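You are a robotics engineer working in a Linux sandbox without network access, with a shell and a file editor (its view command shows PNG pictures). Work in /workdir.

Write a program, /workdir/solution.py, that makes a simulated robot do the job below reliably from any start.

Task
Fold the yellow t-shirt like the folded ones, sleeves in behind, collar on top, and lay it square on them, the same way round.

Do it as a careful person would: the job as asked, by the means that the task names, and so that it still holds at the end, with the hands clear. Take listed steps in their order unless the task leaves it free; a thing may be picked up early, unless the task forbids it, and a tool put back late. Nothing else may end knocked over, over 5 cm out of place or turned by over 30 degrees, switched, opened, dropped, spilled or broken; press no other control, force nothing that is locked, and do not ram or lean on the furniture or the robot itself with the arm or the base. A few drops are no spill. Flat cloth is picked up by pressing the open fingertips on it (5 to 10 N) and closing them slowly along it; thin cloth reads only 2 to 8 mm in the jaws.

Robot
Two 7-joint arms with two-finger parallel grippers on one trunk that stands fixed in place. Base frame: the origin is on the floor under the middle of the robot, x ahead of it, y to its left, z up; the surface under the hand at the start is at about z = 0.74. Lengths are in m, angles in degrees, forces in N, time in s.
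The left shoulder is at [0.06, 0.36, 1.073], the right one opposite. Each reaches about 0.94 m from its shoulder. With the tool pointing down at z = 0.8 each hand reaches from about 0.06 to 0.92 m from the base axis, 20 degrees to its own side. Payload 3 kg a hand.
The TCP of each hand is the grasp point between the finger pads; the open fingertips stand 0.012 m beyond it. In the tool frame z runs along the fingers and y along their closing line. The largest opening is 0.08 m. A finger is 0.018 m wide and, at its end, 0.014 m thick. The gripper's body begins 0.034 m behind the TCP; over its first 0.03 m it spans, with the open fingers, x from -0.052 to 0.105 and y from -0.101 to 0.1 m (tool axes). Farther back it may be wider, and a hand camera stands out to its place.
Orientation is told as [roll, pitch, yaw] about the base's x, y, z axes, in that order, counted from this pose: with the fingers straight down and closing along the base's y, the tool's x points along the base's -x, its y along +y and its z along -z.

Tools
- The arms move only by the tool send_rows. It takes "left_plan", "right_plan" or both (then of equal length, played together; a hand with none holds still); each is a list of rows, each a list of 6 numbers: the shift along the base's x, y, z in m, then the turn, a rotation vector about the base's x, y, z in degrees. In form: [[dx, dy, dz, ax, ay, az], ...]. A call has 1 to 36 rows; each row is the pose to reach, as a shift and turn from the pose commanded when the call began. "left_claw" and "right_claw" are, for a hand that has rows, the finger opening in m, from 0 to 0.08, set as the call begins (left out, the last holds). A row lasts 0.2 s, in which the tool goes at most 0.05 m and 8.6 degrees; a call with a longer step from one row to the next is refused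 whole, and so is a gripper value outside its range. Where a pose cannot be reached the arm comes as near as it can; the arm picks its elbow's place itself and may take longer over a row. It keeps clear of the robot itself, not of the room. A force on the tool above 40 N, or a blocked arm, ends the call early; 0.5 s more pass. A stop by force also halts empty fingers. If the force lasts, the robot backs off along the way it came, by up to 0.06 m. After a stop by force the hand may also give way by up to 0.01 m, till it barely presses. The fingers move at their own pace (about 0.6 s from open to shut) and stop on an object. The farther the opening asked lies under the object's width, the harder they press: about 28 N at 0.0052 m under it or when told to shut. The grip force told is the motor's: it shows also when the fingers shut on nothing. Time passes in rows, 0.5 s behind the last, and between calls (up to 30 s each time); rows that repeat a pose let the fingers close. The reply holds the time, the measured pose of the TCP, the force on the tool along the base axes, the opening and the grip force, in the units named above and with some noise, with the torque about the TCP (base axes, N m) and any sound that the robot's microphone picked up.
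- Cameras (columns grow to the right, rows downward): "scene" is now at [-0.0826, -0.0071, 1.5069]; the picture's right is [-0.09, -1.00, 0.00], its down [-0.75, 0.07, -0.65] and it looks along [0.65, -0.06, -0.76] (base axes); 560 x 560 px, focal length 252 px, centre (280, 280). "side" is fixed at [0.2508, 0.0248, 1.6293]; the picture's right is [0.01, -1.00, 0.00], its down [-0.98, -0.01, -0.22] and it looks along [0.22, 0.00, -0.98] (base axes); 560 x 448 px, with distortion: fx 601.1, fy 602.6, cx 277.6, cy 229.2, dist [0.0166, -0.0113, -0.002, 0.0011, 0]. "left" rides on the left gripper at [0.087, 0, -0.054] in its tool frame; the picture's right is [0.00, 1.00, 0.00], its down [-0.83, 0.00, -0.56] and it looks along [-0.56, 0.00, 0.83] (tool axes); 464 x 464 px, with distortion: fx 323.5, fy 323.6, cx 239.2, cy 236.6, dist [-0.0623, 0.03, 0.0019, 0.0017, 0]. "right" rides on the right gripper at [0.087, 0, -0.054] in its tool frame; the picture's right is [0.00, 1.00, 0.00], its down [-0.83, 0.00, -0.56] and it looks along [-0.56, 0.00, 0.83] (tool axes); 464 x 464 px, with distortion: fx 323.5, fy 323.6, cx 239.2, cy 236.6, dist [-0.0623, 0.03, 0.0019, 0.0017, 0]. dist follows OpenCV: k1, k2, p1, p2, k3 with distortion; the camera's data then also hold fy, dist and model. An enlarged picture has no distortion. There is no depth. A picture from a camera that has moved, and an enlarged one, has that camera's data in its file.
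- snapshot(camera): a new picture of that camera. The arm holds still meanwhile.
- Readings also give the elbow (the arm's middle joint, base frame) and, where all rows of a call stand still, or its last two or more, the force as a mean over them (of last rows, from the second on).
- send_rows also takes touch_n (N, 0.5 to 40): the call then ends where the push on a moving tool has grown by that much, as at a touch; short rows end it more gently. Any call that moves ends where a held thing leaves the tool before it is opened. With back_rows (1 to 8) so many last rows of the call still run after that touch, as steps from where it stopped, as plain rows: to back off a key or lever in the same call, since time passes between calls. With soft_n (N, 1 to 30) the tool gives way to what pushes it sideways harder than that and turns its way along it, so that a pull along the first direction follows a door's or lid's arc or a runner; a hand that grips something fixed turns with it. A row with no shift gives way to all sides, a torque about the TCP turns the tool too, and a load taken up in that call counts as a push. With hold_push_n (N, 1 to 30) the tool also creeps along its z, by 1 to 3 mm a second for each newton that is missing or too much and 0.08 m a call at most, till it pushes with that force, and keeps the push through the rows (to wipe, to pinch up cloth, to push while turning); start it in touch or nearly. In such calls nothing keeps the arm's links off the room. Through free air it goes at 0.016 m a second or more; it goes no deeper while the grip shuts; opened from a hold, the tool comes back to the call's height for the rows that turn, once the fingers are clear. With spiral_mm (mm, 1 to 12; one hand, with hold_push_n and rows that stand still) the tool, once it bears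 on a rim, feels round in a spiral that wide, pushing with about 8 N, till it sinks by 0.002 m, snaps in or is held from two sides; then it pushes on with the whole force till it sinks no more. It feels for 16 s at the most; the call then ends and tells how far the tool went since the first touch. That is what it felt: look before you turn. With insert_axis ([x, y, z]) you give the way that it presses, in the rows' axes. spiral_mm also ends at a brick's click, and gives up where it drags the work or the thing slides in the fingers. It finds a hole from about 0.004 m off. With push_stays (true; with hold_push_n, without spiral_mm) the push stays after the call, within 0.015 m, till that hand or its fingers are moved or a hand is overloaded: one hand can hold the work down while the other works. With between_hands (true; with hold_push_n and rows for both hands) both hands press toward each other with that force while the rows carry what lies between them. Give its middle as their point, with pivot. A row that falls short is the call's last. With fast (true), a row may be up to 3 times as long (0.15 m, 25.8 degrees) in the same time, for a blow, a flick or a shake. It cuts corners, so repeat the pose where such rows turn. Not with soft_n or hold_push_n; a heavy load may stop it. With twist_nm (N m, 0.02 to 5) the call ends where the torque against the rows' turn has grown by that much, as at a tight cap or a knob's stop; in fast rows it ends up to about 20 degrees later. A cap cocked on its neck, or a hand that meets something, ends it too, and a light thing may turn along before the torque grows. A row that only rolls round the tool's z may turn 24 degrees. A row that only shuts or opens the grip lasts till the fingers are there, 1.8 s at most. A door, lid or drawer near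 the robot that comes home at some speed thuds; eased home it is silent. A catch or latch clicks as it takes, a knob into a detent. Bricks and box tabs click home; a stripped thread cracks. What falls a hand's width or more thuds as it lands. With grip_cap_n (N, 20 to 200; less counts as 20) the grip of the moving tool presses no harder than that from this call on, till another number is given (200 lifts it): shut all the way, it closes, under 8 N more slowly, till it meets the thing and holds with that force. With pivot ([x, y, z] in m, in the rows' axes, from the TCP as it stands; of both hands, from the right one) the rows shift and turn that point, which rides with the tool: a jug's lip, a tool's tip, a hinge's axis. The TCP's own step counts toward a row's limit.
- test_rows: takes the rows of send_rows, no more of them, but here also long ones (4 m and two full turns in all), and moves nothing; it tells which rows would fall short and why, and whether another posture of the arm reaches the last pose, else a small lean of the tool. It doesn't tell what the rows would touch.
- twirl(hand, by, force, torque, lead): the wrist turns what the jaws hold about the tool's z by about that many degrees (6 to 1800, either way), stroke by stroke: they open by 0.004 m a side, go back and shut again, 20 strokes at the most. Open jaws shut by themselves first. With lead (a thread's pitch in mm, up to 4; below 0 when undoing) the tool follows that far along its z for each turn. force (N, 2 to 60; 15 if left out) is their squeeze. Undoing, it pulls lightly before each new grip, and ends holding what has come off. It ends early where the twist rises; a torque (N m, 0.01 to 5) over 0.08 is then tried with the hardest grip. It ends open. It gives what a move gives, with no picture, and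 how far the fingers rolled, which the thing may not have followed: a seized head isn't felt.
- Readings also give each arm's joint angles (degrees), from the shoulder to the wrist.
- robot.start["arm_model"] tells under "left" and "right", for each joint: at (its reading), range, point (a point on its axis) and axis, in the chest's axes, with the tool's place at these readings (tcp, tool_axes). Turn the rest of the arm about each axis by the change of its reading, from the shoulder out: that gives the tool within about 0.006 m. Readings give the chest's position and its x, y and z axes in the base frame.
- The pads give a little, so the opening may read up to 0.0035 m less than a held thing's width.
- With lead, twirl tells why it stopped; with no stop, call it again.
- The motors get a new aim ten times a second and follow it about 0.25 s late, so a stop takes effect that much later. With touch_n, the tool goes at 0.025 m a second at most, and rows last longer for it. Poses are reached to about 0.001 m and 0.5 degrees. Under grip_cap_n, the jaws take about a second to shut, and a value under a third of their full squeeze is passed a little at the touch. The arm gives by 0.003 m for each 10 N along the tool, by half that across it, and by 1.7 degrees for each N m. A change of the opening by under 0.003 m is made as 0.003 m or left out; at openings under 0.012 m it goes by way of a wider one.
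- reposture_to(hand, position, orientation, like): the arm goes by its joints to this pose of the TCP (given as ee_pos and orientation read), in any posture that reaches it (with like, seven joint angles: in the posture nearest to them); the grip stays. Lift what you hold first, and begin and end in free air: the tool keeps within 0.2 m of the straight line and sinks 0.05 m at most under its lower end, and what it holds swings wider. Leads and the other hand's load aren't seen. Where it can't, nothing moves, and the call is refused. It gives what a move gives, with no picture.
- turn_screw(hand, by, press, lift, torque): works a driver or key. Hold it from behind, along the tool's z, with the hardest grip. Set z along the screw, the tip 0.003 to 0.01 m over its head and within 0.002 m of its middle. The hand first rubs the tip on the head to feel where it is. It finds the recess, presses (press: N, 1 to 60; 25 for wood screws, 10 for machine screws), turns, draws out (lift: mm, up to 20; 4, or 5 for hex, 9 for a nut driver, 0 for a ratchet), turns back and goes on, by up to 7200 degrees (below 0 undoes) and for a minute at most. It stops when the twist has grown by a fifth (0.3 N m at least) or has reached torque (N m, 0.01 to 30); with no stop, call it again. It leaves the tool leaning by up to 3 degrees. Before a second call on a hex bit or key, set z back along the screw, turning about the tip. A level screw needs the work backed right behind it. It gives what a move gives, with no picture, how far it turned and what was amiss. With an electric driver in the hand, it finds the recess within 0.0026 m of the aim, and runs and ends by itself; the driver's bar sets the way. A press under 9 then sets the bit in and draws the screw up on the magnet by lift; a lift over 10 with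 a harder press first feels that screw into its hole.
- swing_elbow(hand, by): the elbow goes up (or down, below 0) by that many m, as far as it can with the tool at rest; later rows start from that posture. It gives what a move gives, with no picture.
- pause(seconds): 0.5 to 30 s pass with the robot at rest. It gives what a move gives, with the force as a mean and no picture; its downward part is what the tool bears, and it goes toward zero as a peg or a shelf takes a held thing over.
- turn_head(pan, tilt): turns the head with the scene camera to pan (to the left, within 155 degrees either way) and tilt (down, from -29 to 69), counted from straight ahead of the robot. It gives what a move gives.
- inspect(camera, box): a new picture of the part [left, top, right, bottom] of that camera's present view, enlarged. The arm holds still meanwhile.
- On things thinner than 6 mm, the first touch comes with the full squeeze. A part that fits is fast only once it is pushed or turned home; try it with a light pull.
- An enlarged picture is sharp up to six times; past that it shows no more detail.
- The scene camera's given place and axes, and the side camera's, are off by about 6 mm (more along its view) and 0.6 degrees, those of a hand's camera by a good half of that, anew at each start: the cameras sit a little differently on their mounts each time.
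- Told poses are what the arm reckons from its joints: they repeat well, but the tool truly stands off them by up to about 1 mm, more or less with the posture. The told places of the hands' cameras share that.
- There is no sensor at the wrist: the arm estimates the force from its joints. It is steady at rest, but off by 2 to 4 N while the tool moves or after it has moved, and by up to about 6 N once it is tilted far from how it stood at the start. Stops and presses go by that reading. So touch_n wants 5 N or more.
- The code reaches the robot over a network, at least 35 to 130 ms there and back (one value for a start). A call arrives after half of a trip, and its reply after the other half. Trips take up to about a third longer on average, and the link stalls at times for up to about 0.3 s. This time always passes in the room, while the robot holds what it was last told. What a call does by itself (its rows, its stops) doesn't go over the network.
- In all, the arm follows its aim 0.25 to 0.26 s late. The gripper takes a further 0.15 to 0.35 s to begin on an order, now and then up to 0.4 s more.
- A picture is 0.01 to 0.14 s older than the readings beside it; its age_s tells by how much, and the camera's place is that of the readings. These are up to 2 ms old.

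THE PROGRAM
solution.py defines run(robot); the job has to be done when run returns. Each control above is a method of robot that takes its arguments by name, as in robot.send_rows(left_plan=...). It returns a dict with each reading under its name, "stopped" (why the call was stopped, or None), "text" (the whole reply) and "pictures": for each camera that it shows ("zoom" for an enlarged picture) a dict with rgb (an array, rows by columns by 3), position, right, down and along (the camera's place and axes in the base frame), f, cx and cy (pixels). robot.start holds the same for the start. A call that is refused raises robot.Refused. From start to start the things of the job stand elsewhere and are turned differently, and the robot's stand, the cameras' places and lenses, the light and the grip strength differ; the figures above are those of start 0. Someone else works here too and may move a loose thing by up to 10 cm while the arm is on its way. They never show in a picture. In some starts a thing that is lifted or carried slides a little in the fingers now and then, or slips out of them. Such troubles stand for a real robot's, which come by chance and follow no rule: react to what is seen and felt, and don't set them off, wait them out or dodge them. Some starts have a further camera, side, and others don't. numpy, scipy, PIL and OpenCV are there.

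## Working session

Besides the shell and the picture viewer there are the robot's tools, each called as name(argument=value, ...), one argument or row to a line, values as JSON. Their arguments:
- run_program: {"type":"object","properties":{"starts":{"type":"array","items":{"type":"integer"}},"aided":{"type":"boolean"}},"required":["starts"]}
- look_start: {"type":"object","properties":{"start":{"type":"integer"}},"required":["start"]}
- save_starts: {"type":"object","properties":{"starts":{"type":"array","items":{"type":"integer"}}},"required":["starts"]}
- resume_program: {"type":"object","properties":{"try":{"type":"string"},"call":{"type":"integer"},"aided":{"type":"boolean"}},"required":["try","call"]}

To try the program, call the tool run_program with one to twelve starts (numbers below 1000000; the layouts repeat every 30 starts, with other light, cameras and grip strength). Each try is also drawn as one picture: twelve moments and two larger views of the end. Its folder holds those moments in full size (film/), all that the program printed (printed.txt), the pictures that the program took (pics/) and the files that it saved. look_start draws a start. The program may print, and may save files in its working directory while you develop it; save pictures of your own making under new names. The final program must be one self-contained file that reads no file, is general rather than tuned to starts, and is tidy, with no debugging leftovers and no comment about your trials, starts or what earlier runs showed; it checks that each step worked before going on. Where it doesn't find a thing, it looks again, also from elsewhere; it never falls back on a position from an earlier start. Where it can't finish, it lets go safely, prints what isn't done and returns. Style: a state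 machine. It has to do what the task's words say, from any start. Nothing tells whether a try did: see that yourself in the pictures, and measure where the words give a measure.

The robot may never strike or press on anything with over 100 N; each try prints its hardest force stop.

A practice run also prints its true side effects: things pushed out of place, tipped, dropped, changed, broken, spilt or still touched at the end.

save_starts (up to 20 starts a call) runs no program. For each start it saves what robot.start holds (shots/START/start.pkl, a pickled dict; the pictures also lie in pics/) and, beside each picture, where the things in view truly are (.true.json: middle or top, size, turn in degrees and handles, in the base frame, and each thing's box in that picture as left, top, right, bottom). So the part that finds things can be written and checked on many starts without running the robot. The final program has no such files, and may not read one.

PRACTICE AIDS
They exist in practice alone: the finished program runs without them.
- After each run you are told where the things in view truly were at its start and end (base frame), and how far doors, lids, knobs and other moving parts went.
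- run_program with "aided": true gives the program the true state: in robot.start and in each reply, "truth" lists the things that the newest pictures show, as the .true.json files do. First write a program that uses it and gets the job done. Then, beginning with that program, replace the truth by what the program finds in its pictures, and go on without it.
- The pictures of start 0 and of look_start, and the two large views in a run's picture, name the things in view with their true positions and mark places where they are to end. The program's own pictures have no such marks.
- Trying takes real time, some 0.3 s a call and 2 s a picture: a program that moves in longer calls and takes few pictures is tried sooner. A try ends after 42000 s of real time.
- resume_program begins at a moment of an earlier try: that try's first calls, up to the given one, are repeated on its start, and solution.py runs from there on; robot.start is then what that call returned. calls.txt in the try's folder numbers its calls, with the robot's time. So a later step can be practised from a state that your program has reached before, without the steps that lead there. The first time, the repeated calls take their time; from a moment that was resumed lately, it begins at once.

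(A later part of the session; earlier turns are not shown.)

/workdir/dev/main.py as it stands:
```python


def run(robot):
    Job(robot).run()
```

View /workdir/pics/m.png

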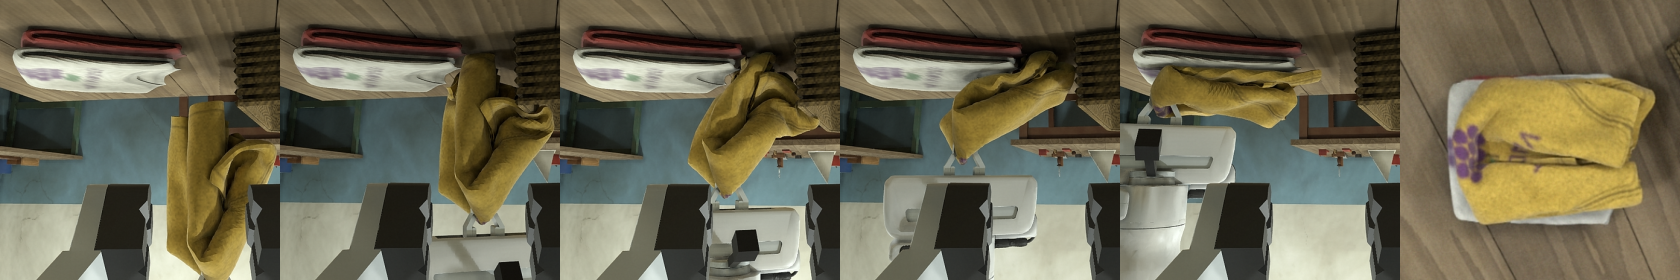

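```bash
cd /workdir && cat mk.sh && wc -l dev/core.py dev/pile.py dev/job.py dev/main.py && cat dev/core.py
```

```text
#!/bin/bash
if [ "$1" = final ]; then cat dev/core.py dev/pile.py dev/job.py dev/main.py > solution.py
else cat dev/core.py dev/pile.py dev/job.py dev/harness.py dev/$1.py > solution.py; fi
python3 -m pyflakes solution.py 2>/dev/null || python3 -c "import ast;ast.parse(open('solution.py').read())"
  468 dev/core.py
   96 dev/pile.py
  543 dev/job.py
    4 dev/main.py
 1111 total
"""Fold the yellow t-shirt and lay it square on the pile of folded ones."""

from collections import Counter

import cv2
import numpy as np
from scipy import ndimage
from scipy.spatial import cKDTree
from scipy.spatial.transform import Rotation

HANDS = ("left", "right")
SIDE = {"left": 1, "right": -1}
PARK = {"left": (0.53, 0.30, 1.03), "right": (0.53, -0.30, 1.03)}
SHOULDER = {"left": (0.06, 0.36), "right": (0.06, -0.36)}
ROOM, REACH = 0.31, 0.79        # nearest and farthest easy place of an upright hand, level from its shoulder
WRIST = 0.21                    # from the TCP back to the wrist
WORK_X, WORK_Y = (0.15, 1.0), (-0.95, 0.65)
TABLE = 0.74                    # height of the table top
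TIP = 0.012                     # the fingertips stand this far beyond the TCP
CLOTH = 0.004                   # top of the flat shirt over the table

PRESS = 7.0                     # push of the open fingertips on cloth to be pinched, N
PAT = 12.0                      # push that flattens the folded shirt, N
SIDE_BITE = 0.031               # finger openings for a side, a shoulder and the folded shirt
SHOULDER_BITE = 0.034
CARRY_BITE = 0.07
WIDE_OPEN = 0.08
THIN = (0.0009, 0.005)          # what the jaws read on a sound pinch of an edge, and of the folded shirt
THICK = (0.003, 0.016)
GATHERED = 0.026                # of the carried shirt's bite stays taken up in its fold
RUN_UP = 0.06                   # the laying starts this far beyond the pile's collar end
OVERHANG = 0.02                 # the collar is laid this far beyond the hem
TOLERANCE = 0.025               # allowed difference from the pile's size and edges
STICKING_OUT = 0.015            # allowed for anything beyond the folded shirt's rectangle
MOST_VISITS = 8                 # of any one state


class Trouble(Exception):
    """A step did not work."""


# ---------------------------------------------------------------- geometry

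def heading(angle):
    return np.array([np.cos(np.radians(angle)), np.sin(np.radians(angle))])


def bearing(vector):
    return float(np.degrees(np.arctan2(vector[1], vector[0])))


def wrap(angle):
    return (angle + 180.0) % 360.0 - 180.0


class Frame:
    """Axes on the table: u toward a garment's collar, v to the left of that."""

    def __init__(self, origin=(0.0, 0.0), angle=0.0):
        self.origin, self.angle = np.array(origin, float), float(angle)
        self.axes = np.array([heading(angle), heading(angle + 90)])

    def world(self, uv):
        return self.origin + np.asarray(uv, float) @ self.axes

    def local(self, xy):
        return (np.asarray(xy, float) - self.origin) @ self.axes.T

    def moved(self, uv=(0.0, 0.0), turn=0.0):
        return Frame(self.world(uv), self.angle + turn)


def leaning(lean, toward):
    """The turn that swings the fingertips toward a compass direction."""
    return Rotation.from_rotvec(np.radians(lean) * np.append(heading(toward - 90), 0.0))


def pose(xy, z, yaw=0.0, lean=0.0, toward=0.0):
    """TCP pose: turned by yaw, the fingertips leaning toward a compass direction."""
    return np.array([xy[0], xy[1], z], float), leaning(lean, toward) * Rotation.from_euler("z", yaw, degrees=True)


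def roomy_pose(xy, z, yaw):
    """A pose of the right hand, whose wrist leans away from the shoulder where it would be cramped."""
    inward = SHOULDER["right"] - np.asarray(xy)
    return pose(xy, z, yaw, np.degrees(max(0.0, ROOM - np.linalg.norm(inward)) / WRIST), bearing(inward))


def view_pose(xy, z, yaw):
    """The hand pose that puts its camera at this place, looking down past the fingers."""
    return pose(np.asarray(xy) + 0.059 * heading(yaw), z - 0.084, yaw, 23, yaw + 180)


def area_and_middle(outline):
    m = cv2.moments((outline * 1000).astype(np.float32))
    return m["m00"] / 1e6, np.array([m["m10"], m["m01"]]) / m["m00"] / 1000


def hull(outline):
    """The convex hull of an outline, as closely spaced points."""
    corners = cv2.convexHull(outline.astype(np.float32))[:, 0].astype(float)
    return np.vstack([np.linspace(a, b, 2 + int(np.linalg.norm(b - a) / 0.001))
                      for a, b in zip(corners, np.roll(corners, -1, 0))])


def band(points, axis, low, high):
    """The points whose coordinate on this axis lies between two bounds."""
    low, high = sorted((low, high))
    chosen = points[(points[:, axis] >= low) & (points[:, axis] <= high)]
    if len(chosen) < 4:
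        raise Trouble("the cloth's outline is not as expected")
    return chosen


def edge(points, axis, sign, low, high):
    """Place of an outline's edge on one side of an axis, averaged over a stretch of the other."""
    cuts = np.linspace(low, high, max(2, int(abs(high - low) / 0.01) + 1))
    return sign * float(np.median([(sign * band(points, 1 - axis, a, b)[:, axis]).max()
                                   for a, b in zip(cuts, cuts[1:])]))


class Grid:
    """A raster over a level plane, along the axes of a frame."""

    def __init__(self, frame, u_range, v_range, step):
        self.frame, self.step = frame, step
        self.corner = np.array([u_range[0], v_range[0]])
        u, v = np.meshgrid(np.arange(*u_range, step), np.arange(*v_range, step), indexing="ij")
        self.xy = frame.world(np.dstack([u, v]))

    def fill(self, outline):
        cells = (self.frame.local(outline) - self.corner) / self.step
        mask = np.zeros(self.xy.shape[:2], np.uint8)
        cv2.fillPoly(mask, [np.round(cells[:, ::-1] * 16).astype(np.int32)], 1, shift=4)
        return mask > 0

    def outline(self, mask):
        contours, _ = cv2.findContours(mask.astype(np.uint8), cv2.RETR_EXTERNAL, cv2.CHAIN_APPROX_NONE)
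        cells = max(contours, key=cv2.contourArea)[:, 0, ::-1]
        return self.frame.world(self.corner + cells * self.step)


def overlap(first, second):
    """Shared part of the area that two outlines cover."""
    both = np.vstack([first, second])
    low, high = both.min(0) - 0.01, both.max(0) + 0.01
    grid = Grid(Frame(), (low[0], high[0]), (low[1], high[1]), 0.004)
    a, b = grid.fill(first), grid.fill(second)
    return (a & b).sum() / max((a | b).sum(), 1)


def snap_to(points, outline, frame):
    """Refine a frame so that model points given in it lie on an outline."""
    tree = cKDTree(outline)
    for reach in np.geomspace(0.03, 0.004, 40):
        placed = frame.world(points)
        distance, index = tree.query(placed)
        weight = 1 / (1 + (distance / reach) ** 2) ** 2
        mean_model = np.average(points, 0, weight)
        mean_seen = np.average(outline[index], 0, weight)
        a, b = (points - mean_model) * weight[:, None], outline[index] - mean_seen
        angle = bearing([(a * b).sum(), (a[:, 0] * b[:, 1] - a[:, 1] * b[:, 0]).sum()])
        frame = Frame(mean_seen, angle).moved(-mean_model)
    return frame


def lay_over(model, outline, angles):
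    """The frame, among these angles, in which a model outline best covers a seen one."""
    middle_model, middle_seen = area_and_middle(model)[1], area_and_middle(outline)[1]
    frames = [Frame(middle_seen, angle).moved(-middle_model) for angle in angles]
    return max(frames, key=lambda frame: overlap(frame.world(model), outline))


# ---------------------------------------------------------------- pictures

def project(picture, points):
    offset = np.asarray(points, float) - picture["position"]
    depth = np.maximum(offset @ picture["along"], 1e-3)
    x, y = offset @ picture["right"] / depth, offset @ picture["down"] / depth
    if picture.get("dist") is not None:
        k1, k2, p1, p2, k3 = picture["dist"]
        x, y = np.clip(x, -1.5, 1.5), np.clip(y, -1.5, 1.5)
        r = x * x + y * y
        gain = 1 + r * (k1 + r * (k2 + r * k3))
        x, y = (x * gain + 2 * p1 * x * y + p2 * (r + 2 * x * x),
                y * gain + p1 * (r + 2 * y * y) + 2 * p2 * x * y)
    return picture["cx"] + picture["f"] * x, picture["cy"] + picture.get("fy", picture["f"]) * y


def top_view(picture, grid, z):
    """The picture redrawn on a grid at height z, and where it shows that plane."""
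    col, row = project(picture, np.dstack([grid.xy, np.full(grid.xy.shape[:2], z)]))
    rows, cols = picture["rgb"].shape[:2]
    seen = (col >= 1) & (col < cols - 2) & (row >= 1) & (row < picture.get("last_row", rows - 2))
    smooth = cv2.GaussianBlur(picture["rgb"].astype(np.float32), (0, 0), 0.8)
    col, row = (np.clip(a, -2, 4000).astype(np.float32) for a in (col, row))
    return cv2.remap(smooth, col, row, cv2.INTER_LINEAR), seen


def yellowness(rgb):
    return (np.minimum(rgb[..., 0], rgb[..., 1]) - rgb[..., 2]) / (rgb[..., :2].max(-1) + 2)


def blue_share(rgb):
    return (rgb[..., 2] + 0.5) / (rgb.sum(-1) + 2)


def yellow_mask(rgb, seen):
    """Where the yellow cloth is; the limit lies between its own hue and the wood's."""
    hue = yellowness(rgb)
    sure = seen & (hue > 0.36)
    if sure.sum() < 50:
        return np.zeros_like(seen)
    cloth = np.median(hue[sure])
    around = seen & (hue < cloth - 0.13) & (hue > 0.05)
    wood = np.median(hue[around]) if around.sum() > 50 else cloth - 0.22
    return ndimage.binary_opening(seen & (hue > 0.58 * cloth + 0.42 * wood), iterations=2)


def largest(mask):
    labels, count = ndimage.label(mask)
    if count == 0:
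        return mask
    return ndimage.binary_fill_holes(labels == 1 + np.argmax(np.bincount(labels.ravel())[1:]))


def yellow_outline(picture, z, step=0.002):
    """Outline of the shirt in the base frame, or None where it is not wholly in view."""
    grid = Grid(Frame(), WORK_X, WORK_Y, step)
    rgb, seen = top_view(picture, grid, z)
    mask = largest(ndimage.binary_closing(yellow_mask(rgb, seen), iterations=2))
    if mask.sum() * step ** 2 < 0.015 or (ndimage.binary_dilation(mask, iterations=2) & ~seen).any():
        return None
    return grid.outline(mask)


def fingertip_pixel(picture, gap):
    """The pixel midway between the near edges of the two fingertips, or None."""
    rgb = cv2.GaussianBlur(picture["rgb"].astype(np.float32), (0, 0), 1.2)
    reach = picture["f"] * (gap / 2 + 0.022) / 0.098
    top, left = int(picture["cy"] + 0.17 * picture["f"]), int(picture["cx"] - reach)
    part = rgb[top:top + int(0.23 * picture["f"]), max(left, 0):int(picture["cx"] + reach)]
    share = blue_share(part)
    behind, fingers = np.percentile(share[:6], 90), np.percentile(share[-12:], 85)
    if fingers - behind < 0.035:
        return None
    labels, count = ndimage.label(ndimage.binary_opening(share > (behind + fingers) / 2, iterations=2))
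    tips = []
    for label in 1 + np.argsort(np.bincount(labels.ravel())[1:])[::-1][:2]:
        rows, cols = np.nonzero(labels == label)
        tip = np.percentile(rows, 2)
        tips.append((cols[(rows > tip + 3) & (rows < tip + 14)].mean() if len(rows) > 500 else np.nan, tip))
    if count < 2 or np.isnan(tips).any():
        return None
    apart = abs(tips[0][0] - tips[1][0]) * 0.098 / picture["f"]
    if abs(tips[0][1] - tips[1][1]) > 5 or abs(apart - gap - 0.013) > 0.007:
        return None
    return np.mean(tips, 0) + [max(left, 0), top]


def shift_between(outline, picture, xy, z, folded):
    """How far the cloth around a point lies off an outline, and how well the two then agree.

    A folded shirt shows its print, so it is taken as the convex hull of its yellow parts.
    """
    step, reach, half = 0.001, 0.045, 0.115 if folded else 0.075
    near = Grid(Frame(xy), (-half, half), (-half, half), step)
    wide = Grid(Frame(xy), (-half - reach, half + reach), (-half - reach, half + reach), step)
    rgb, seen = top_view(picture, near, z)
    cloth = yellow_mask(rgb, seen)
    if folded and cloth.any():
        cloth = near.fill(hull(near.xy[cloth]))
    seen &= cloth | ~ndimage.binary_dilation(yellowness(rgb) < 0.04, iterations=6)
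    shown = np.where(cloth, 1.0, -1.0) * seen
    expected = np.where(wide.fill(outline), 1.0, -1.0)
    score = cv2.matchTemplate(expected.astype(np.float32), shown.astype(np.float32), cv2.TM_CCORR)
    score /= max(seen.sum(), 1)
    shifts = reach - step * np.moveaxis(np.indices(score.shape), 0, -1)
    best = np.unravel_index(np.argmax(score - 10 * (shifts ** 2).sum(-1)), score.shape)
    return shifts[best], (1 + float(score[best])) / 2


def track(before, frame, after, z):
    """Where the folded shirt that one picture shows at a frame lies in a later one.

    Only edges and print are compared, so that an arm or a shadow over a part of it does not count.
    """
    def detail(picture, turn, half):
        light = np.log(top_view(picture, Grid(frame.moved(turn=-turn), *zip(-half, half), step), z)[0] + 10)
        return cv2.GaussianBlur(light, (0, 0), 1.5) - cv2.GaussianBlur(light, (0, 0), 4)

    step, reach, half = 0.002, 0.12, np.array([0.13, 0.11])
    scene = detail(after, 0, half + reach)
    scores = {turn: cv2.matchTemplate(scene, detail(before, turn, half), cv2.TM_CCOEFF_NORMED)
              for turn in range(-36, 37, 2)}
    turn = max(scores, key=lambda turn: scores[turn].max())
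    _, best, _, cell = cv2.minMaxLoc(scores[turn])
    unmoved = scores[0][round(reach / step), round(reach / step)]
    return frame.moved(step * np.array(cell[::-1]) - reach, turn) if best > max(0.3, 2 * unmoved) else frame


# ---------------------------------------------------------------- the robot

class Rig:
    """The robot's arms and cameras, in base-frame poses."""

    def __init__(self, robot):
        self.robot, self.now = robot, robot.start
        self.upright = {hand: list(robot.start[hand + "_joint angles"]) for hand in HANDS}
        self.lens_shifts = {hand: [] for hand in HANDS}
        self.head = None

    def place(self, hand):
        return np.array(self.now[hand + "_ee_pos"], float)

    def turn(self, hand):
        return Rotation.from_euler("xyz", self.now[hand + "_orientation"], degrees=True)

    def gap(self, hand):
        return self.now[hand + "_finger_gap"]

    def holds(self, hand):
        return THIN[0] < self.gap(hand) < THICK[1]

    def raised(self, hand, by):
        return self.place(hand) + [0, 0, by], self.turn(hand)

    def steps(self, paths, stride):
        """Cut paths of equally many poses into rows that the hands play together."""
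        at = {hand: (self.place(hand), self.turn(hand)) for hand in paths}
        steps = []
        for goals in zip(*paths.values()):
            legs = {hand: (goal[0] - at[hand][0], (goal[1] * at[hand][1].inv()).as_rotvec())
                    for hand, goal in zip(paths, goals)}
            count = int(np.ceil(max(max(np.linalg.norm(shift) / stride, np.degrees(np.linalg.norm(turn)) / 7.5, 1)
                                    for shift, turn in legs.values())))
            steps += [{hand: (at[hand][0] + shift * part, Rotation.from_rotvec(turn * part) * at[hand][1])
                       for hand, (shift, turn) in legs.items()} for part in np.arange(1, count + 1) / count]
            at = dict(zip(paths, goals))
        return steps

    def plans(self, steps):
        return {hand + "_plan": [[*map(float, step[hand][0] - self.place(hand)),
                                  *map(float, (step[hand][1] * self.turn(hand).inv()).as_rotvec(degrees=True))]
                                 for step in steps] for hand in steps[0]}

    def follow(self, paths, stride=0.045, claws=None, within=0.008):
        """Move along paths; tells whether the hands got to their ends."""
        steps = self.steps(paths, stride)
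        extra = {hand + "_claw": float(gap) for hand, gap in (claws or {}).items()}
        for first in range(0, len(steps), 36):
            part = steps[first:first + 36]
            self.now = self.robot.send_rows(**self.plans(part), **extra)
            extra = {}
            if self.now["stopped"] or any(np.linalg.norm(self.place(hand) - part[-1][hand][0]) > within
                                          for hand in paths):
                return False
        return True

    def go(self, goals, stride=0.045, claws=None):
        if not self.follow({hand: [goal] for hand, goal in goals.items()}, stride, claws):
            raise Trouble("a hand did not get where it was sent")

    def stay(self, hands, rows, claw=None, **options):
        for hand in hands:
            options[hand + "_plan"] = [[0.0] * 6] * rows
            if claw is not None:
                options[hand + "_claw"] = float(claw)
        self.now = self.robot.send_rows(**options)

    def travel(self, hand, goal):
        """Take an empty hand to a pose in free air, with its elbow upright."""
        try:
            self.now = self.robot.reposture_to(hand=hand, position=goal[0].tolist(), like=self.upright[hand],
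                                               orientation=goal[1].as_euler("xyz", degrees=True).tolist())
        except self.robot.Refused:
            self.follow({hand: [goal]})

    def park(self):
        """Hands up and apart, so that the head camera sees the table; one that is hindered tries again."""
        for hand in 2 * HANDS:
            if np.linalg.norm(self.place(hand) - PARK[hand]) > 0.01 or self.turn(hand).magnitude() > 0.05:
                self.travel(hand, pose(PARK[hand][:2], PARK[hand][2]))

    def look_down(self, xy, z, yaw):
        """The right hand's picture of the table from a place above it."""
        self.travel("right", view_pose(xy, z, yaw))
        return self.hand_picture("right", calibrate=True)

    def hand_picture(self, hand, calibrate=False):
        """A hand camera's picture, its place corrected by where it shows the fingertips."""
        picture = dict(self.robot.snapshot(camera=hand)["pictures"][hand])
        for key in ("position", "right", "down", "along"):
            picture[key] = np.array(picture[key], float)
        tips = self.place(hand) + self.turn(hand).apply([-0.009, 0.0, -TIP])
        expected = np.array(project(picture, tips))
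        found = fingertip_pixel(picture, self.gap(hand)) if calibrate else None
        if found is not None:
            self.lens_shifts[hand].append((expected - found) * ((tips - picture["position"]) @ picture["along"])
                                          / picture["f"])
        if self.lens_shifts[hand]:
            right, down = np.median(self.lens_shifts[hand], 0)
            picture["position"] = picture["position"] + right * picture["right"] + down * picture["down"]
        picture["last_row"] = expected[1] - 24
        return picture

    def head_picture(self, pan=None):
        """The head camera's picture, after a turn of the head where a pan is given."""
        if pan is not None:
            self.now = self.robot.turn_head(pan=pan, tilt=52)
        self.head = self.robot.snapshot(camera="scene")["pictures"]["scene"]
        return self.head

    def head_zoom(self, around):
        """The head camera's picture, enlarged on an outline and its surroundings."""
        col, row = project(self.head, np.c_[around, np.full(len(around), TABLE)])
        half = max(np.ptp(col), np.ptp(row)) / 2 + 0.14 * self.head["f"]
        middle = np.array([col.min() + col.max(), row.min() + row.max()]) / 2
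        size = np.array(self.head["rgb"].shape[1::-1])
        box = [*np.maximum(middle - half, 0), *np.minimum(middle + half, size)]
        return self.robot.inspect(camera="scene", box=[int(value) for value in box])["pictures"]["zoom"]


# ---------------------------------------------------------------- the shirt

class Shirt:
    """The open shirt's outline and measures, in a frame at the middle of its hem."""

    def __init__(self, outline):
        middle = area_and_middle(outline)[1]

        def symmetry(angle):
            frame = Frame(middle, angle)
            return overlap(outline, frame.world(frame.local(outline) * [1, -1]))

        angle = max(np.arange(-90, 90, 4.0), key=symmetry)
        angle = max(angle + np.arange(-3, 3.1, 0.5), key=symmetry)
        self.symmetry = symmetry(angle)
        points = Frame(middle, angle).local(outline)
        sleeves_ahead = points[np.argmax(np.abs(points[:, 1])), 0] > 0
        frame = Frame(middle, angle if sleeves_ahead else wrap(angle + 180))
        self.frame = frame.moved((edge(frame.local(outline), 0, -1, -0.08, 0.08), 0))
        self.points = points = self.frame.local(outline)
        self.length = points[:, 0].max()
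        self.body = {side: edge(points, 1, side, 0.02, 0.08) for side in (1, -1)}
        self.cuff, self.seam = {}, {}
        for side in (1, -1):
            tip = points[np.argmax(side * points[:, 1])]
            top = band(points[points[:, 0] > tip[0]], 1, tip[1] - side * 0.012, tip[1] - side * 0.08)
            line = np.polyfit(top[:, 1], top[:, 0], 1)
            self.cuff[side] = np.array([np.polyval(line, tip[1]), tip[1]])
            self.seam[side] = heading(bearing([-side * line[0], -side]))

    def is_open(self):
        return (self.symmetry > 0.93 and all(side * (self.cuff[side][1] - self.body[side]) > 0.04
                                             and self.seam[side][0] > 0.1 for side in (1, -1)))

    def silhouette(self, folds):
        """The outline with the sides folded in along the lines v = folds[side]."""
        return np.c_[self.points[:, 0], np.clip(self.points[:, 1], folds.get(-1, -1), folds.get(1, 1))]

    def locate(self, outline, folds):
        """Find the shirt's frame again in a new outline; tells how well the outline fits."""
        model = self.silhouette(folds)
        frame = lay_over(model, outline, self.frame.angle + np.arange(-45, 46, 3))
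        free = (self.points[:, 1] > folds.get(-1, -1) + 0.03) & (self.points[:, 1] < folds.get(1, 1) - 0.03)
        self.frame = snap_to(self.points[free], outline, frame)
        return overlap(self.frame.world(model), outline)
```

```bash
cd /workdir && cat dev/main.py && sed -n 1,420p dev/job.py
```

```text
def run(robot):
    Job(robot).run()


# ---------------------------------------------------------------- handling cloth

class Pinch:
    """A pinch across the cloth's edge, at a point where the edge faces a compass direction.

    The outer fingertip covers the edge by a little, or stands a little off it; the inner
    one comes down on the anchor, the point of the cloth that then stays with the hand.
    """

    def __init__(self, at, outward, yaw, opening, cover):
        self.at, self.outward, self.yaw = np.array(at, float), outward, yaw
        self.opening, self.cover = opening, cover

    def anchor(self):
        return self.at - heading(self.outward) * (self.cover + self.opening)

    def pose(self, z, aside=0.0):
        middle = self.at - heading(self.outward) * (self.cover + self.opening / 2)
        return pose(middle - aside * heading(self.yaw), z, self.yaw)

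    def arc(self, hinge, slack, landing, spread=0.0, tilt=0.0):
        """Poses that turn the pinched cloth over a hinge, whose u points to the pinch."""
        reach, along = hinge.local(self.anchor())
        reach = max(reach, 0.01)
        lead = hinge.local(self.pose(0)[0][:2]) - [slack + reach, along]
        twist = wrap(self.outward - hinge.angle)
        poses = []
        for part in np.arange(1, 15) / 14:
            cos, sin = np.cos(np.pi * part), np.sin(np.pi * part)
            xy = hinge.world([slack + reach * cos, along] + lead * max(0.0, 1 - 2 * part))
            place, turn = pose(xy, TABLE + TIP + 0.002 + 0.7 * reach * sin + landing * part,
                               self.yaw - twist * (1 - cos), spread * min(1.0, 2 * part), self.yaw)
            poses.append((place, leaning(tilt * part ** 2, hinge.angle) * turn))
        return poses


class Hands:
    """Pinching, turning over, laying and flattening cloth."""

    def __init__(self, rig):
        self.rig = rig

    def aim(self, pinches, outline, z, folded=False):
        """Hover over the pinches and correct each by its hand's camera; tells the mean correction."""
        hover, aside = (0.085, 0.02) if folded else (0.065, 0.0)
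        self.rig.go({hand: pinch.pose(z + TIP + hover, aside) for hand, pinch in pinches.items()},
                    claws={hand: pinch.opening for hand, pinch in pinches.items()})
        shifts = []
        for hand, pinch in pinches.items():
            picture = self.rig.hand_picture(hand, calibrate=True)
            shift, agreement = shift_between(outline, picture, pinch.at, z, folded)
            shifts.append(shift)
            if agreement < 0.92 or np.abs(shift).max() > 0.04 or np.linalg.norm(shift - shifts[0]) > 0.03:
                raise Trouble("the shirt does not lie where it was seen")
            pinch.at += shift
        return np.mean(shifts, 0)

    def press(self, hands, force):
        """Lower the fingertips until they bear on something with this force."""
        for _ in range(3):
            heights = {hand: self.rig.place(hand)[2] for hand in hands}
            self.rig.stay(hands, 7, hold_push_n=force)
            if all(heights[hand] - self.rig.place(hand)[2] < 0.022 for hand in hands):
                return

    def pinch(self, pinches, z, thickness=THIN):
        """Press the open fingertips on the cloth and shut them, till each hand holds as much as it should.

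        A hand that gets too little tries farther in; one that stalls on a wad tries a smaller bite.
        """
        rig, waiting = self.rig, dict(pinches)
        for tries_left in (2, 1, 0):
            rig.follow({hand: [pinch.pose(z + TIP + 0.03), pinch.pose(z + TIP + 0.003)]
                        for hand, pinch in waiting.items()})
            self.press(waiting, PRESS)
            rig.stay(waiting, 2, claw=0, hold_push_n=PRESS)
            waiting = {hand: pinch for hand, pinch in waiting.items()
                       if not thickness[0] < rig.gap(hand) < thickness[1]}
            if not waiting:
                return
            stalled = [hand for hand in waiting if rig.gap(hand) >= thickness[1]]
            rig.follow({hand: 3 * [rig.raised(hand, 0.003)] for hand in waiting})
            if not tries_left:
                break
            for hand, pinch in waiting.items():
                if hand in stalled:
                    pinch.opening -= 0.004
                else:
                    pinch.cover += 0.005
                rig.stay([hand], 1, claw=pinch.opening)
            rig.go({hand: rig.raised(hand, 0.03) for hand in waiting})
        if not all(rig.holds(hand) for hand in pinches):
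            raise Trouble("the cloth could not be pinched")

    def turn_over(self, pinches, hinge, arcs, opening=0.02, sweep=0.05, lean=0.0):
        """Carry the pinches along their arcs, let go and stroke the cloth's ends flat.

        If the cloth slips out of a hand on the way up it is laid back, else the other hand takes it over.
        """
        rig = self.rig
        first = {hand: rig.raised(hand, 0.004) for hand in arcs}
        if not rig.follow(arcs, within=0.025):
            hand = max(arcs, key=rig.holds)
            passed = int(np.argmin([np.linalg.norm(place - rig.place(hand)) for place, _ in arcs[hand]]))
            if passed < len(arcs[hand]) / 2:
                rig.follow({hand: arc[:passed][::-1] + [first[hand]] for hand, arc in arcs.items()}, within=0.025)
                self.release({hand: (first[hand], pinch.outward) for hand, pinch in pinches.items()}, 0.02, 0.035)
                raise Trouble("the cloth was not carried over")
            if not rig.follow({hand: arc[passed:] for hand, arc in arcs.items()}, within=0.025):
                raise Trouble("the cloth was not carried over")
        self.release({hand: (arcs[hand][-1], 2 * hinge.angle + 180 - pinch.outward)
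                      for hand, pinch in pinches.items()}, opening, sweep, lean)
        self.withdraw()

    def release(self, ends, opening, sweep=0.0, lean=0.0):
        """Open the fingers a little, stroke each pinched edge flat and lift off.

        Each stroke goes from a pose toward a compass direction, the fingertips swinging ahead by lean.
        """
        rig = self.rig
        rig.stay(ends, 1, claw=opening)
        rig.follow({hand: [(place + [*heading(way) * far, up], leaning(lean, way) * turn)
                           for far, up in ((sweep / 4, 0), (sweep, 0), (sweep + 0.012, 0.025))]
                    for hand, ((place, turn), way) in ends.items()}, stride=0.02)
        rig.follow({hand: [rig.raised(hand, place[2] + 0.06 - rig.place(hand)[2])]
                    for hand, ((place, _), _) in ends.items()}, stride=0.03)

    def pull(self, pinches, distance):
        """Slide the cloth over the table by its pinched edge."""
        paths = {hand: [pose(pinch.pose(0)[0][:2] + heading(pinch.outward) * distance * part,
                             TABLE + TIP + 0.014, pinch.yaw) for part in (0.2, 1)] for hand, pinch in pinches.items()}
        if not self.rig.follow(paths, stride=0.02, within=0.025):
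            raise Trouble("the shirt was not pulled nearer")
        self.release({hand: (paths[hand][-1], pinch.outward) for hand, pinch in pinches.items()}, 0.02, 0.035)
        self.withdraw()

    def carry(self, frame, length):
        """Take the hanging shirt to just beyond the collar end of its place; tells whether it got there."""
        rig = self.rig
        start, over = rig.place("right"), frame.world((length / 2 + RUN_UP, 0))
        first, last = rig.now["right_orientation"][2], wrap(frame.angle - 90)
        path = [pose(start[:2] + (over - start[:2]) * part, start[2], first + (last - first) * part)
                for part in (0.25, 0.5, 0.75, 1, 1)]
        return rig.follow({"right": path}, stride=0.03) and rig.holds("right")

    def lay(self, frame, length, z):
        """Draw the hanging shirt back over its place, so that it lies down from the collar on, and let go."""
        rig, yaw = self.rig, frame.angle - 90
        hang, low = length - CARRY_BITE, z + TIP + 0.03
        grip = CARRY_BITE - GATHERED - length / 2
        path = [roomy_pose(frame.world((u, 0)), height, yaw)
                for u, height in ((length / 2 + 0.045, z + TIP + hang + 0.015), (grip + 0.024, low), (grip, low))]
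        if not rig.follow({"right": path}, stride=0.02):
            raise Trouble("the folded shirt was not laid down")
        self.release({"right": (path[-1], frame.angle + 180)}, 0.024)

    def spread(self, packet, z):
        """Smooth lengthwise creases out of a folded shirt by opening the fingers on it."""
        rig, yaw = self.rig, packet.frame.angle
        for u in (0.0, 0.25):
            xy = packet.frame.world((u * packet.length, 0))
            above = roomy_pose(xy, z + TIP + 0.08, yaw)
            rig.go({"right": above}, claws={"right": 0.035})
            rig.go({"right": roomy_pose(xy, z + TIP + 0.04, yaw)})
            self.press(["right"], PRESS)
            rig.stay(["right"], 2, claw=WIDE_OPEN)
            rig.go({"right": above})

    def draw_out(self, frame, distance, z):
        """Open a pleat: set the fingertips on a folded shirt's side at a frame, and draw them along its u."""
        rig, yaw = self.rig, frame.angle % 180 - 180
        rig.follow({"right": [roomy_pose(frame.origin, z + TIP + height, yaw) for height in (0.08, 0.04)]},
                   claws={"right": 0.04})
        self.press(["right"], PRESS)
        rig.follow({"right": [(rig.place("right") + [*heading(frame.angle) * distance, 0], rig.turn("right"))]},
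                   stride=0.005)
        rig.go({"right": rig.raised("right", 0.05)})

    def pat(self, packet, z):
        """Flatten a folded shirt with the open fingertips, row by row from its fold to its collar."""
        rig, path = self.rig, []
        for row, u in enumerate((-0.43, -0.19, 0.05, 0.3)):
            for side in (1, -1) if row % 2 else (-1, 1):
                xy = packet.frame.world((u * packet.length, side * ((packet.width - WIDE_OPEN) / 2 - 0.023)))
                above, onto = (roomy_pose(xy, z + TIP + height, packet.frame.angle) for height in (0.075, 0.042))
                rig.follow({"right": path + [above, onto]}, claws={"right": WIDE_OPEN})
                self.press(["right"], PAT)
                path = [above]
        rig.follow({"right": path})

    def let_go(self, z):
        """Put down what the hands hold, on a surface at about this height, and take them clear."""
        rig = self.rig
        holding = [hand for hand in HANDS if rig.holds(hand)]
        if holding:
            rig.follow({hand: [rig.raised(hand, min(0.0, z + TIP + 0.04 - rig.place(hand)[2]))] for hand in holding},
                       stride=0.02)
        rig.stay(HANDS, 1, claw=0.03)
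        rig.follow({hand: [rig.raised(hand, max(0.0, z + TIP + 0.09 - rig.place(hand)[2]))] for hand in HANDS})
        self.withdraw()

    def withdraw(self):
        """Each hand to its own side, low under the other arm and not too near the trunk, and then to its park."""
        rig, paths = self.rig, {}
        ahead = 0.5 - max(rig.place(hand)[0] for hand in HANDS)
        if ahead > 0.05:
            rig.follow({hand: [(rig.place(hand) + [ahead, 0, 0.04], rig.turn(hand))] for hand in HANDS})
        for hand in HANDS:
            place = rig.place(hand)
            if SIDE[hand] * place[1] < 0.22 or place[0] < 0.37:
                aside = pose((max(place[0], 0.4), SIDE[hand] * max(0.25, SIDE[hand] * place[1])),
                             max(place[2], 0.86 if place[0] < 0.45 else 0.9))
                paths[hand] = [(place + 0.7 * (aside[0] - place), rig.turn(hand)), aside]
        if paths:
            rig.follow(paths)
        rig.park()


# ---------------------------------------------------------------- the job

class Job:
    """The state machine: each state does one step and returns the next state, or None at the end.

    After any trouble the hands let go, and the job goes on from its checkpoint: the state that
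    looks afresh at how far the work has come.
    """

    def __init__(self, robot):
        self.rig = Rig(robot)
        self.hands = Hands(self.rig)
        self.checkpoint, self.visits, self.undone = self.find_pile, Counter(), "the shirt is not folded"
        self.pile = self.pile_z = self.pile_view = None
        self.shirt = self.outline = self.hinge = self.packet = self.collar = None
        self.folds, self.too_far = {}, 0.0

    def run(self):
        state, reason = self.checkpoint, "a step had no effect"
        while state is not None:
            self.visits[state.__name__] += 1
            if self.visits[state.__name__] > MOST_VISITS:
                self.undone += f" ({reason})"
                break
            try:
                state = state()
            except (Trouble, self.rig.robot.Refused, ValueError, ArithmeticError, cv2.error) as trouble:
                reason, state = str(trouble), self.recover
        self.hands.let_go(self.surface(self.rig.place("right")[:2]))
        print(f"Not done: {self.undone}." if self.undone else "The shirt lies folded on the pile.")

    def recover(self):
        self.hands.let_go(self.surface(self.rig.place("right")[:2]))
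        return self.checkpoint

    # -- looking

    def on_pile(self, xy):
        return self.pile is not None and np.linalg.norm(xy - self.pile.frame.origin) < 0.2

    def surface(self, xy):
        return self.pile_z if self.on_pile(xy) else TABLE

    def survey_pile(self):
        """Search the table for the pile with the right hand's camera, and measure it."""
        places = [(0.5, -0.47), (0.5, -0.7), (0.5, -0.25)]
        for place in places if self.pile is None else [self.pile.frame.origin] + places:
            for _ in range(3):
                picture = self.rig.look_down(place, 1.27, -90)
                if any(self.measure_pile(rough.frame) for rough in pale_shirts(picture, TABLE + 0.03)):
                    return
                cut = [outline for outline, whole in pale_patches(picture, TABLE + 0.03) if not whole]
                if not cut:
                    break
                place = area_and_middle(cut[0])[1]
        raise Trouble("the pile of folded shirts was not found")

    def measure_pile(self, rough):
        """Two views of the pile; its rim's height is where they agree."""
        pictures = [self.rig.look_down(rough.world((u, 0)), 1.15, rough.angle - 90) for u in (-0.08, 0.08)]
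        z = TABLE + 0.03
        for _ in range(2):
            seen = [pale_shirts(picture, z) for picture in pictures]
            if not all(seen):
                return False
            views = [min(piles, key=lambda pile: np.linalg.norm(pile.frame.origin - rough.origin)) for piles in seen]
            slopes = [(picture["position"][:2] - view.frame.origin) / (picture["position"][2] - z)
                      for picture, view in zip(pictures, views)]
            apart, closing = views[0].frame.origin - views[1].frame.origin, slopes[1] - slopes[0]
            z += float(apart @ closing / (closing @ closing))
        turn = wrap(views[1].frame.angle - views[0].frame.angle)
        if abs(turn) > 4 or np.linalg.norm(apart) > 0.008 or not TABLE + 0.01 < z < TABLE + 0.15:
            return False
        self.pile, self.pile_z = views[0], z
        self.pile.frame = Frame((views[0].frame.origin + views[1].frame.origin) / 2, views[0].frame.angle + turn / 2)
        return True

    def outlines(self):
        """The yellow shirt's outline, from one viewpoint after another."""
        rig, z = self.rig, TABLE + CLOTH
        rig.park()
        for pan in (None, 0, -30, 30):
            outline = yellow_outline(rig.head_picture(pan), z)
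            if outline is not None:
                closer = yellow_outline(rig.head_zoom(outline), z)
                yield outline if closer is None else closer
        for y in (0.0, -0.3):
            outline = yellow_outline(rig.look_down((0.53, y), 1.4, 0), z)
            rig.park()
            if outline is not None:
                yield outline
        raise Trouble("the yellow shirt was not seen lying as it should")

    def from_above(self, xy, height, yaw, z):
        """The right hand's picture of the yellow shirt from above, and its outline at height z."""
        picture = self.rig.look_down(xy, TABLE + height, yaw)
        outline = yellow_outline(picture, z)
        if outline is None:
            raise Trouble("the shirt does not lie where it was seen")
        return picture, outline

    def see_packet(self, xy):
        """Measure the folded shirt from above; gives the picture."""
        height, z, least = (0.41, self.pile_z + 0.022, 0.02) if self.on_pile(xy) else (0.38, TABLE + 0.012, 0.05)
        picture, outline = self.from_above(xy, height, (self.collar + 90) % 180 - 180, z)
        self.packet = Folded(hull(outline), self.collar)
        self.collar = self.packet.frame.angle
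        if self.packet.fill < 0.8 or not self.packet.shows_front(picture, z, least):
            raise Trouble("the shirt does not lie folded with its front on top")
        return picture

    # -- folding

    def find_pile(self):
        self.survey_pile()
        return self.find_shirt

    def find_shirt(self):
        self.checkpoint = self.find_shirt
        for self.outline in self.outlines():
            self.shirt = Shirt(self.outline)
            if self.shirt.is_open():
                return self.fold_side

    def out_of_reach(self, pinches):
        """Whether the shirt has to come nearer for these pinches; notes by how much."""
        self.too_far = max(np.linalg.norm(pinch.pose(0)[0][:2] - SHOULDER[hand]) - REACH
                           for hand, pinch in pinches.items())
        return self.too_far > 0

    def pull_nearer(self):
        """Both hands draw the shirt toward the robot by its hem."""
        self.outline = next(self.outlines())
        self.shirt.locate(self.outline, self.folds)
        frame = self.shirt.frame
        points = frame.local(self.outline)
        pinches = {hand: Pinch(frame.world((0, side * max(0.07, side * edge(points, 1, side, 0.02, 0.08) - 0.03))),
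                               frame.angle + 180, frame.angle - side * 90, SIDE_BITE, -0.002)
                   for hand, side in SIDE.items()}
        self.hands.aim(pinches, self.outline, TABLE + CLOTH)
        self.hands.pinch(pinches, TABLE + 2 * CLOTH)
        self.hands.pull(pinches, 1.2 * self.too_far + 0.015)
        return self.checkpoint

    def side_hinge(self, side, shift=0.0):
        """The line along which a side is folded in, so that the shirt gets as wide as the pile."""
        frame = self.shirt.frame
        return Frame(frame.world((0, side * (self.pile.width / 2 + 0.001))) + shift,
                     frame.angle + side * (90 + bearing([self.shirt.length, 0.01])))

    def fold_side(self):
        """Both hands turn one side over the back, by the hem's corner and by the cuff."""
        shirt, frame = self.shirt, self.shirt.frame
        side = -1 if 1 in self.folds else 1
        far, near = HANDS[::side]
        seam = shirt.seam[side]
        facing = frame.angle + bearing(side * np.array([-seam[1], seam[0]]))
        pinches = {near: Pinch(frame.world((0.022, shirt.body[side])), frame.angle + side * 90, frame.angle,
                               SIDE_BITE, -0.002),
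                   far: Pinch(frame.world(shirt.cuff[side] + 0.026 * seam), facing, facing - side * 90,
                              SIDE_BITE, -0.002)}
        if self.out_of_reach(pinches):
            return self.pull_nearer
        hinge = self.side_hinge(side, self.hands.aim(pinches, self.outline, TABLE + CLOTH))
        self.hands.pinch(pinches, TABLE + CLOTH)
        landing = {near: 0.012, far: 0.017 if self.folds else 0.012}
        self.folds[side], self.checkpoint = side * self.pile.width / 2, self.check_side
        self.hands.turn_over(pinches, hinge, {hand: pinch.arc(hinge, 0.015, landing[hand])
                                              for hand, pinch in pinches.items()})
        return self.check_side

    def check_side(self):
        side = list(self.folds)[-1]
        earlier = {other: line for other, line in self.folds.items() if other != side}
        self.outline = next(self.outlines())
        fit = self.shirt.locate(self.outline, earlier)
        if fit > 0.92 and fit > self.shirt.locate(self.outline, self.folds):
            self.folds = earlier
            return self.check_side if earlier else self.find_shirt
        fit = self.shirt.locate(self.outline, self.folds)
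        self.hinge = self.side_hinge(side)
        if self.hinge.local(self.outline)[:, 0].max() > 0.03 and self.visits["tuck"] < 4:
            return self.tuck
        if fit < 0.75:
            raise Trouble("a side was not folded in")
        return self.fold_half if len(self.folds) == 2 else self.fold_side

    def tuck(self):
        """One hand turns over what still lies beyond the last fold's line."""
        hinge = self.hinge
        at = self.outline[np.argmax(hinge.local(self.outline)[:, 0])]
        hand = "left" if at[1] > 0 else "right"
        yaw = min(wrap(hinge.angle + np.array([90, -90])), key=lambda yaw: abs(yaw + 45 * SIDE[hand]))
        pinches = {hand: Pinch(at, hinge.angle, yaw, SIDE_BITE, 0.002)}
        hinge = Frame(hinge.origin + self.hands.aim(pinches, self.outline, TABLE + CLOTH), hinge.angle)
        self.hands.pinch(pinches, TABLE + 2 * CLOTH)
        self.hands.turn_over(pinches, hinge, {hand: pinches[hand].arc(hinge, 0.015, 0.022)})
        return self.checkpoint

    def fold_half(self):
```

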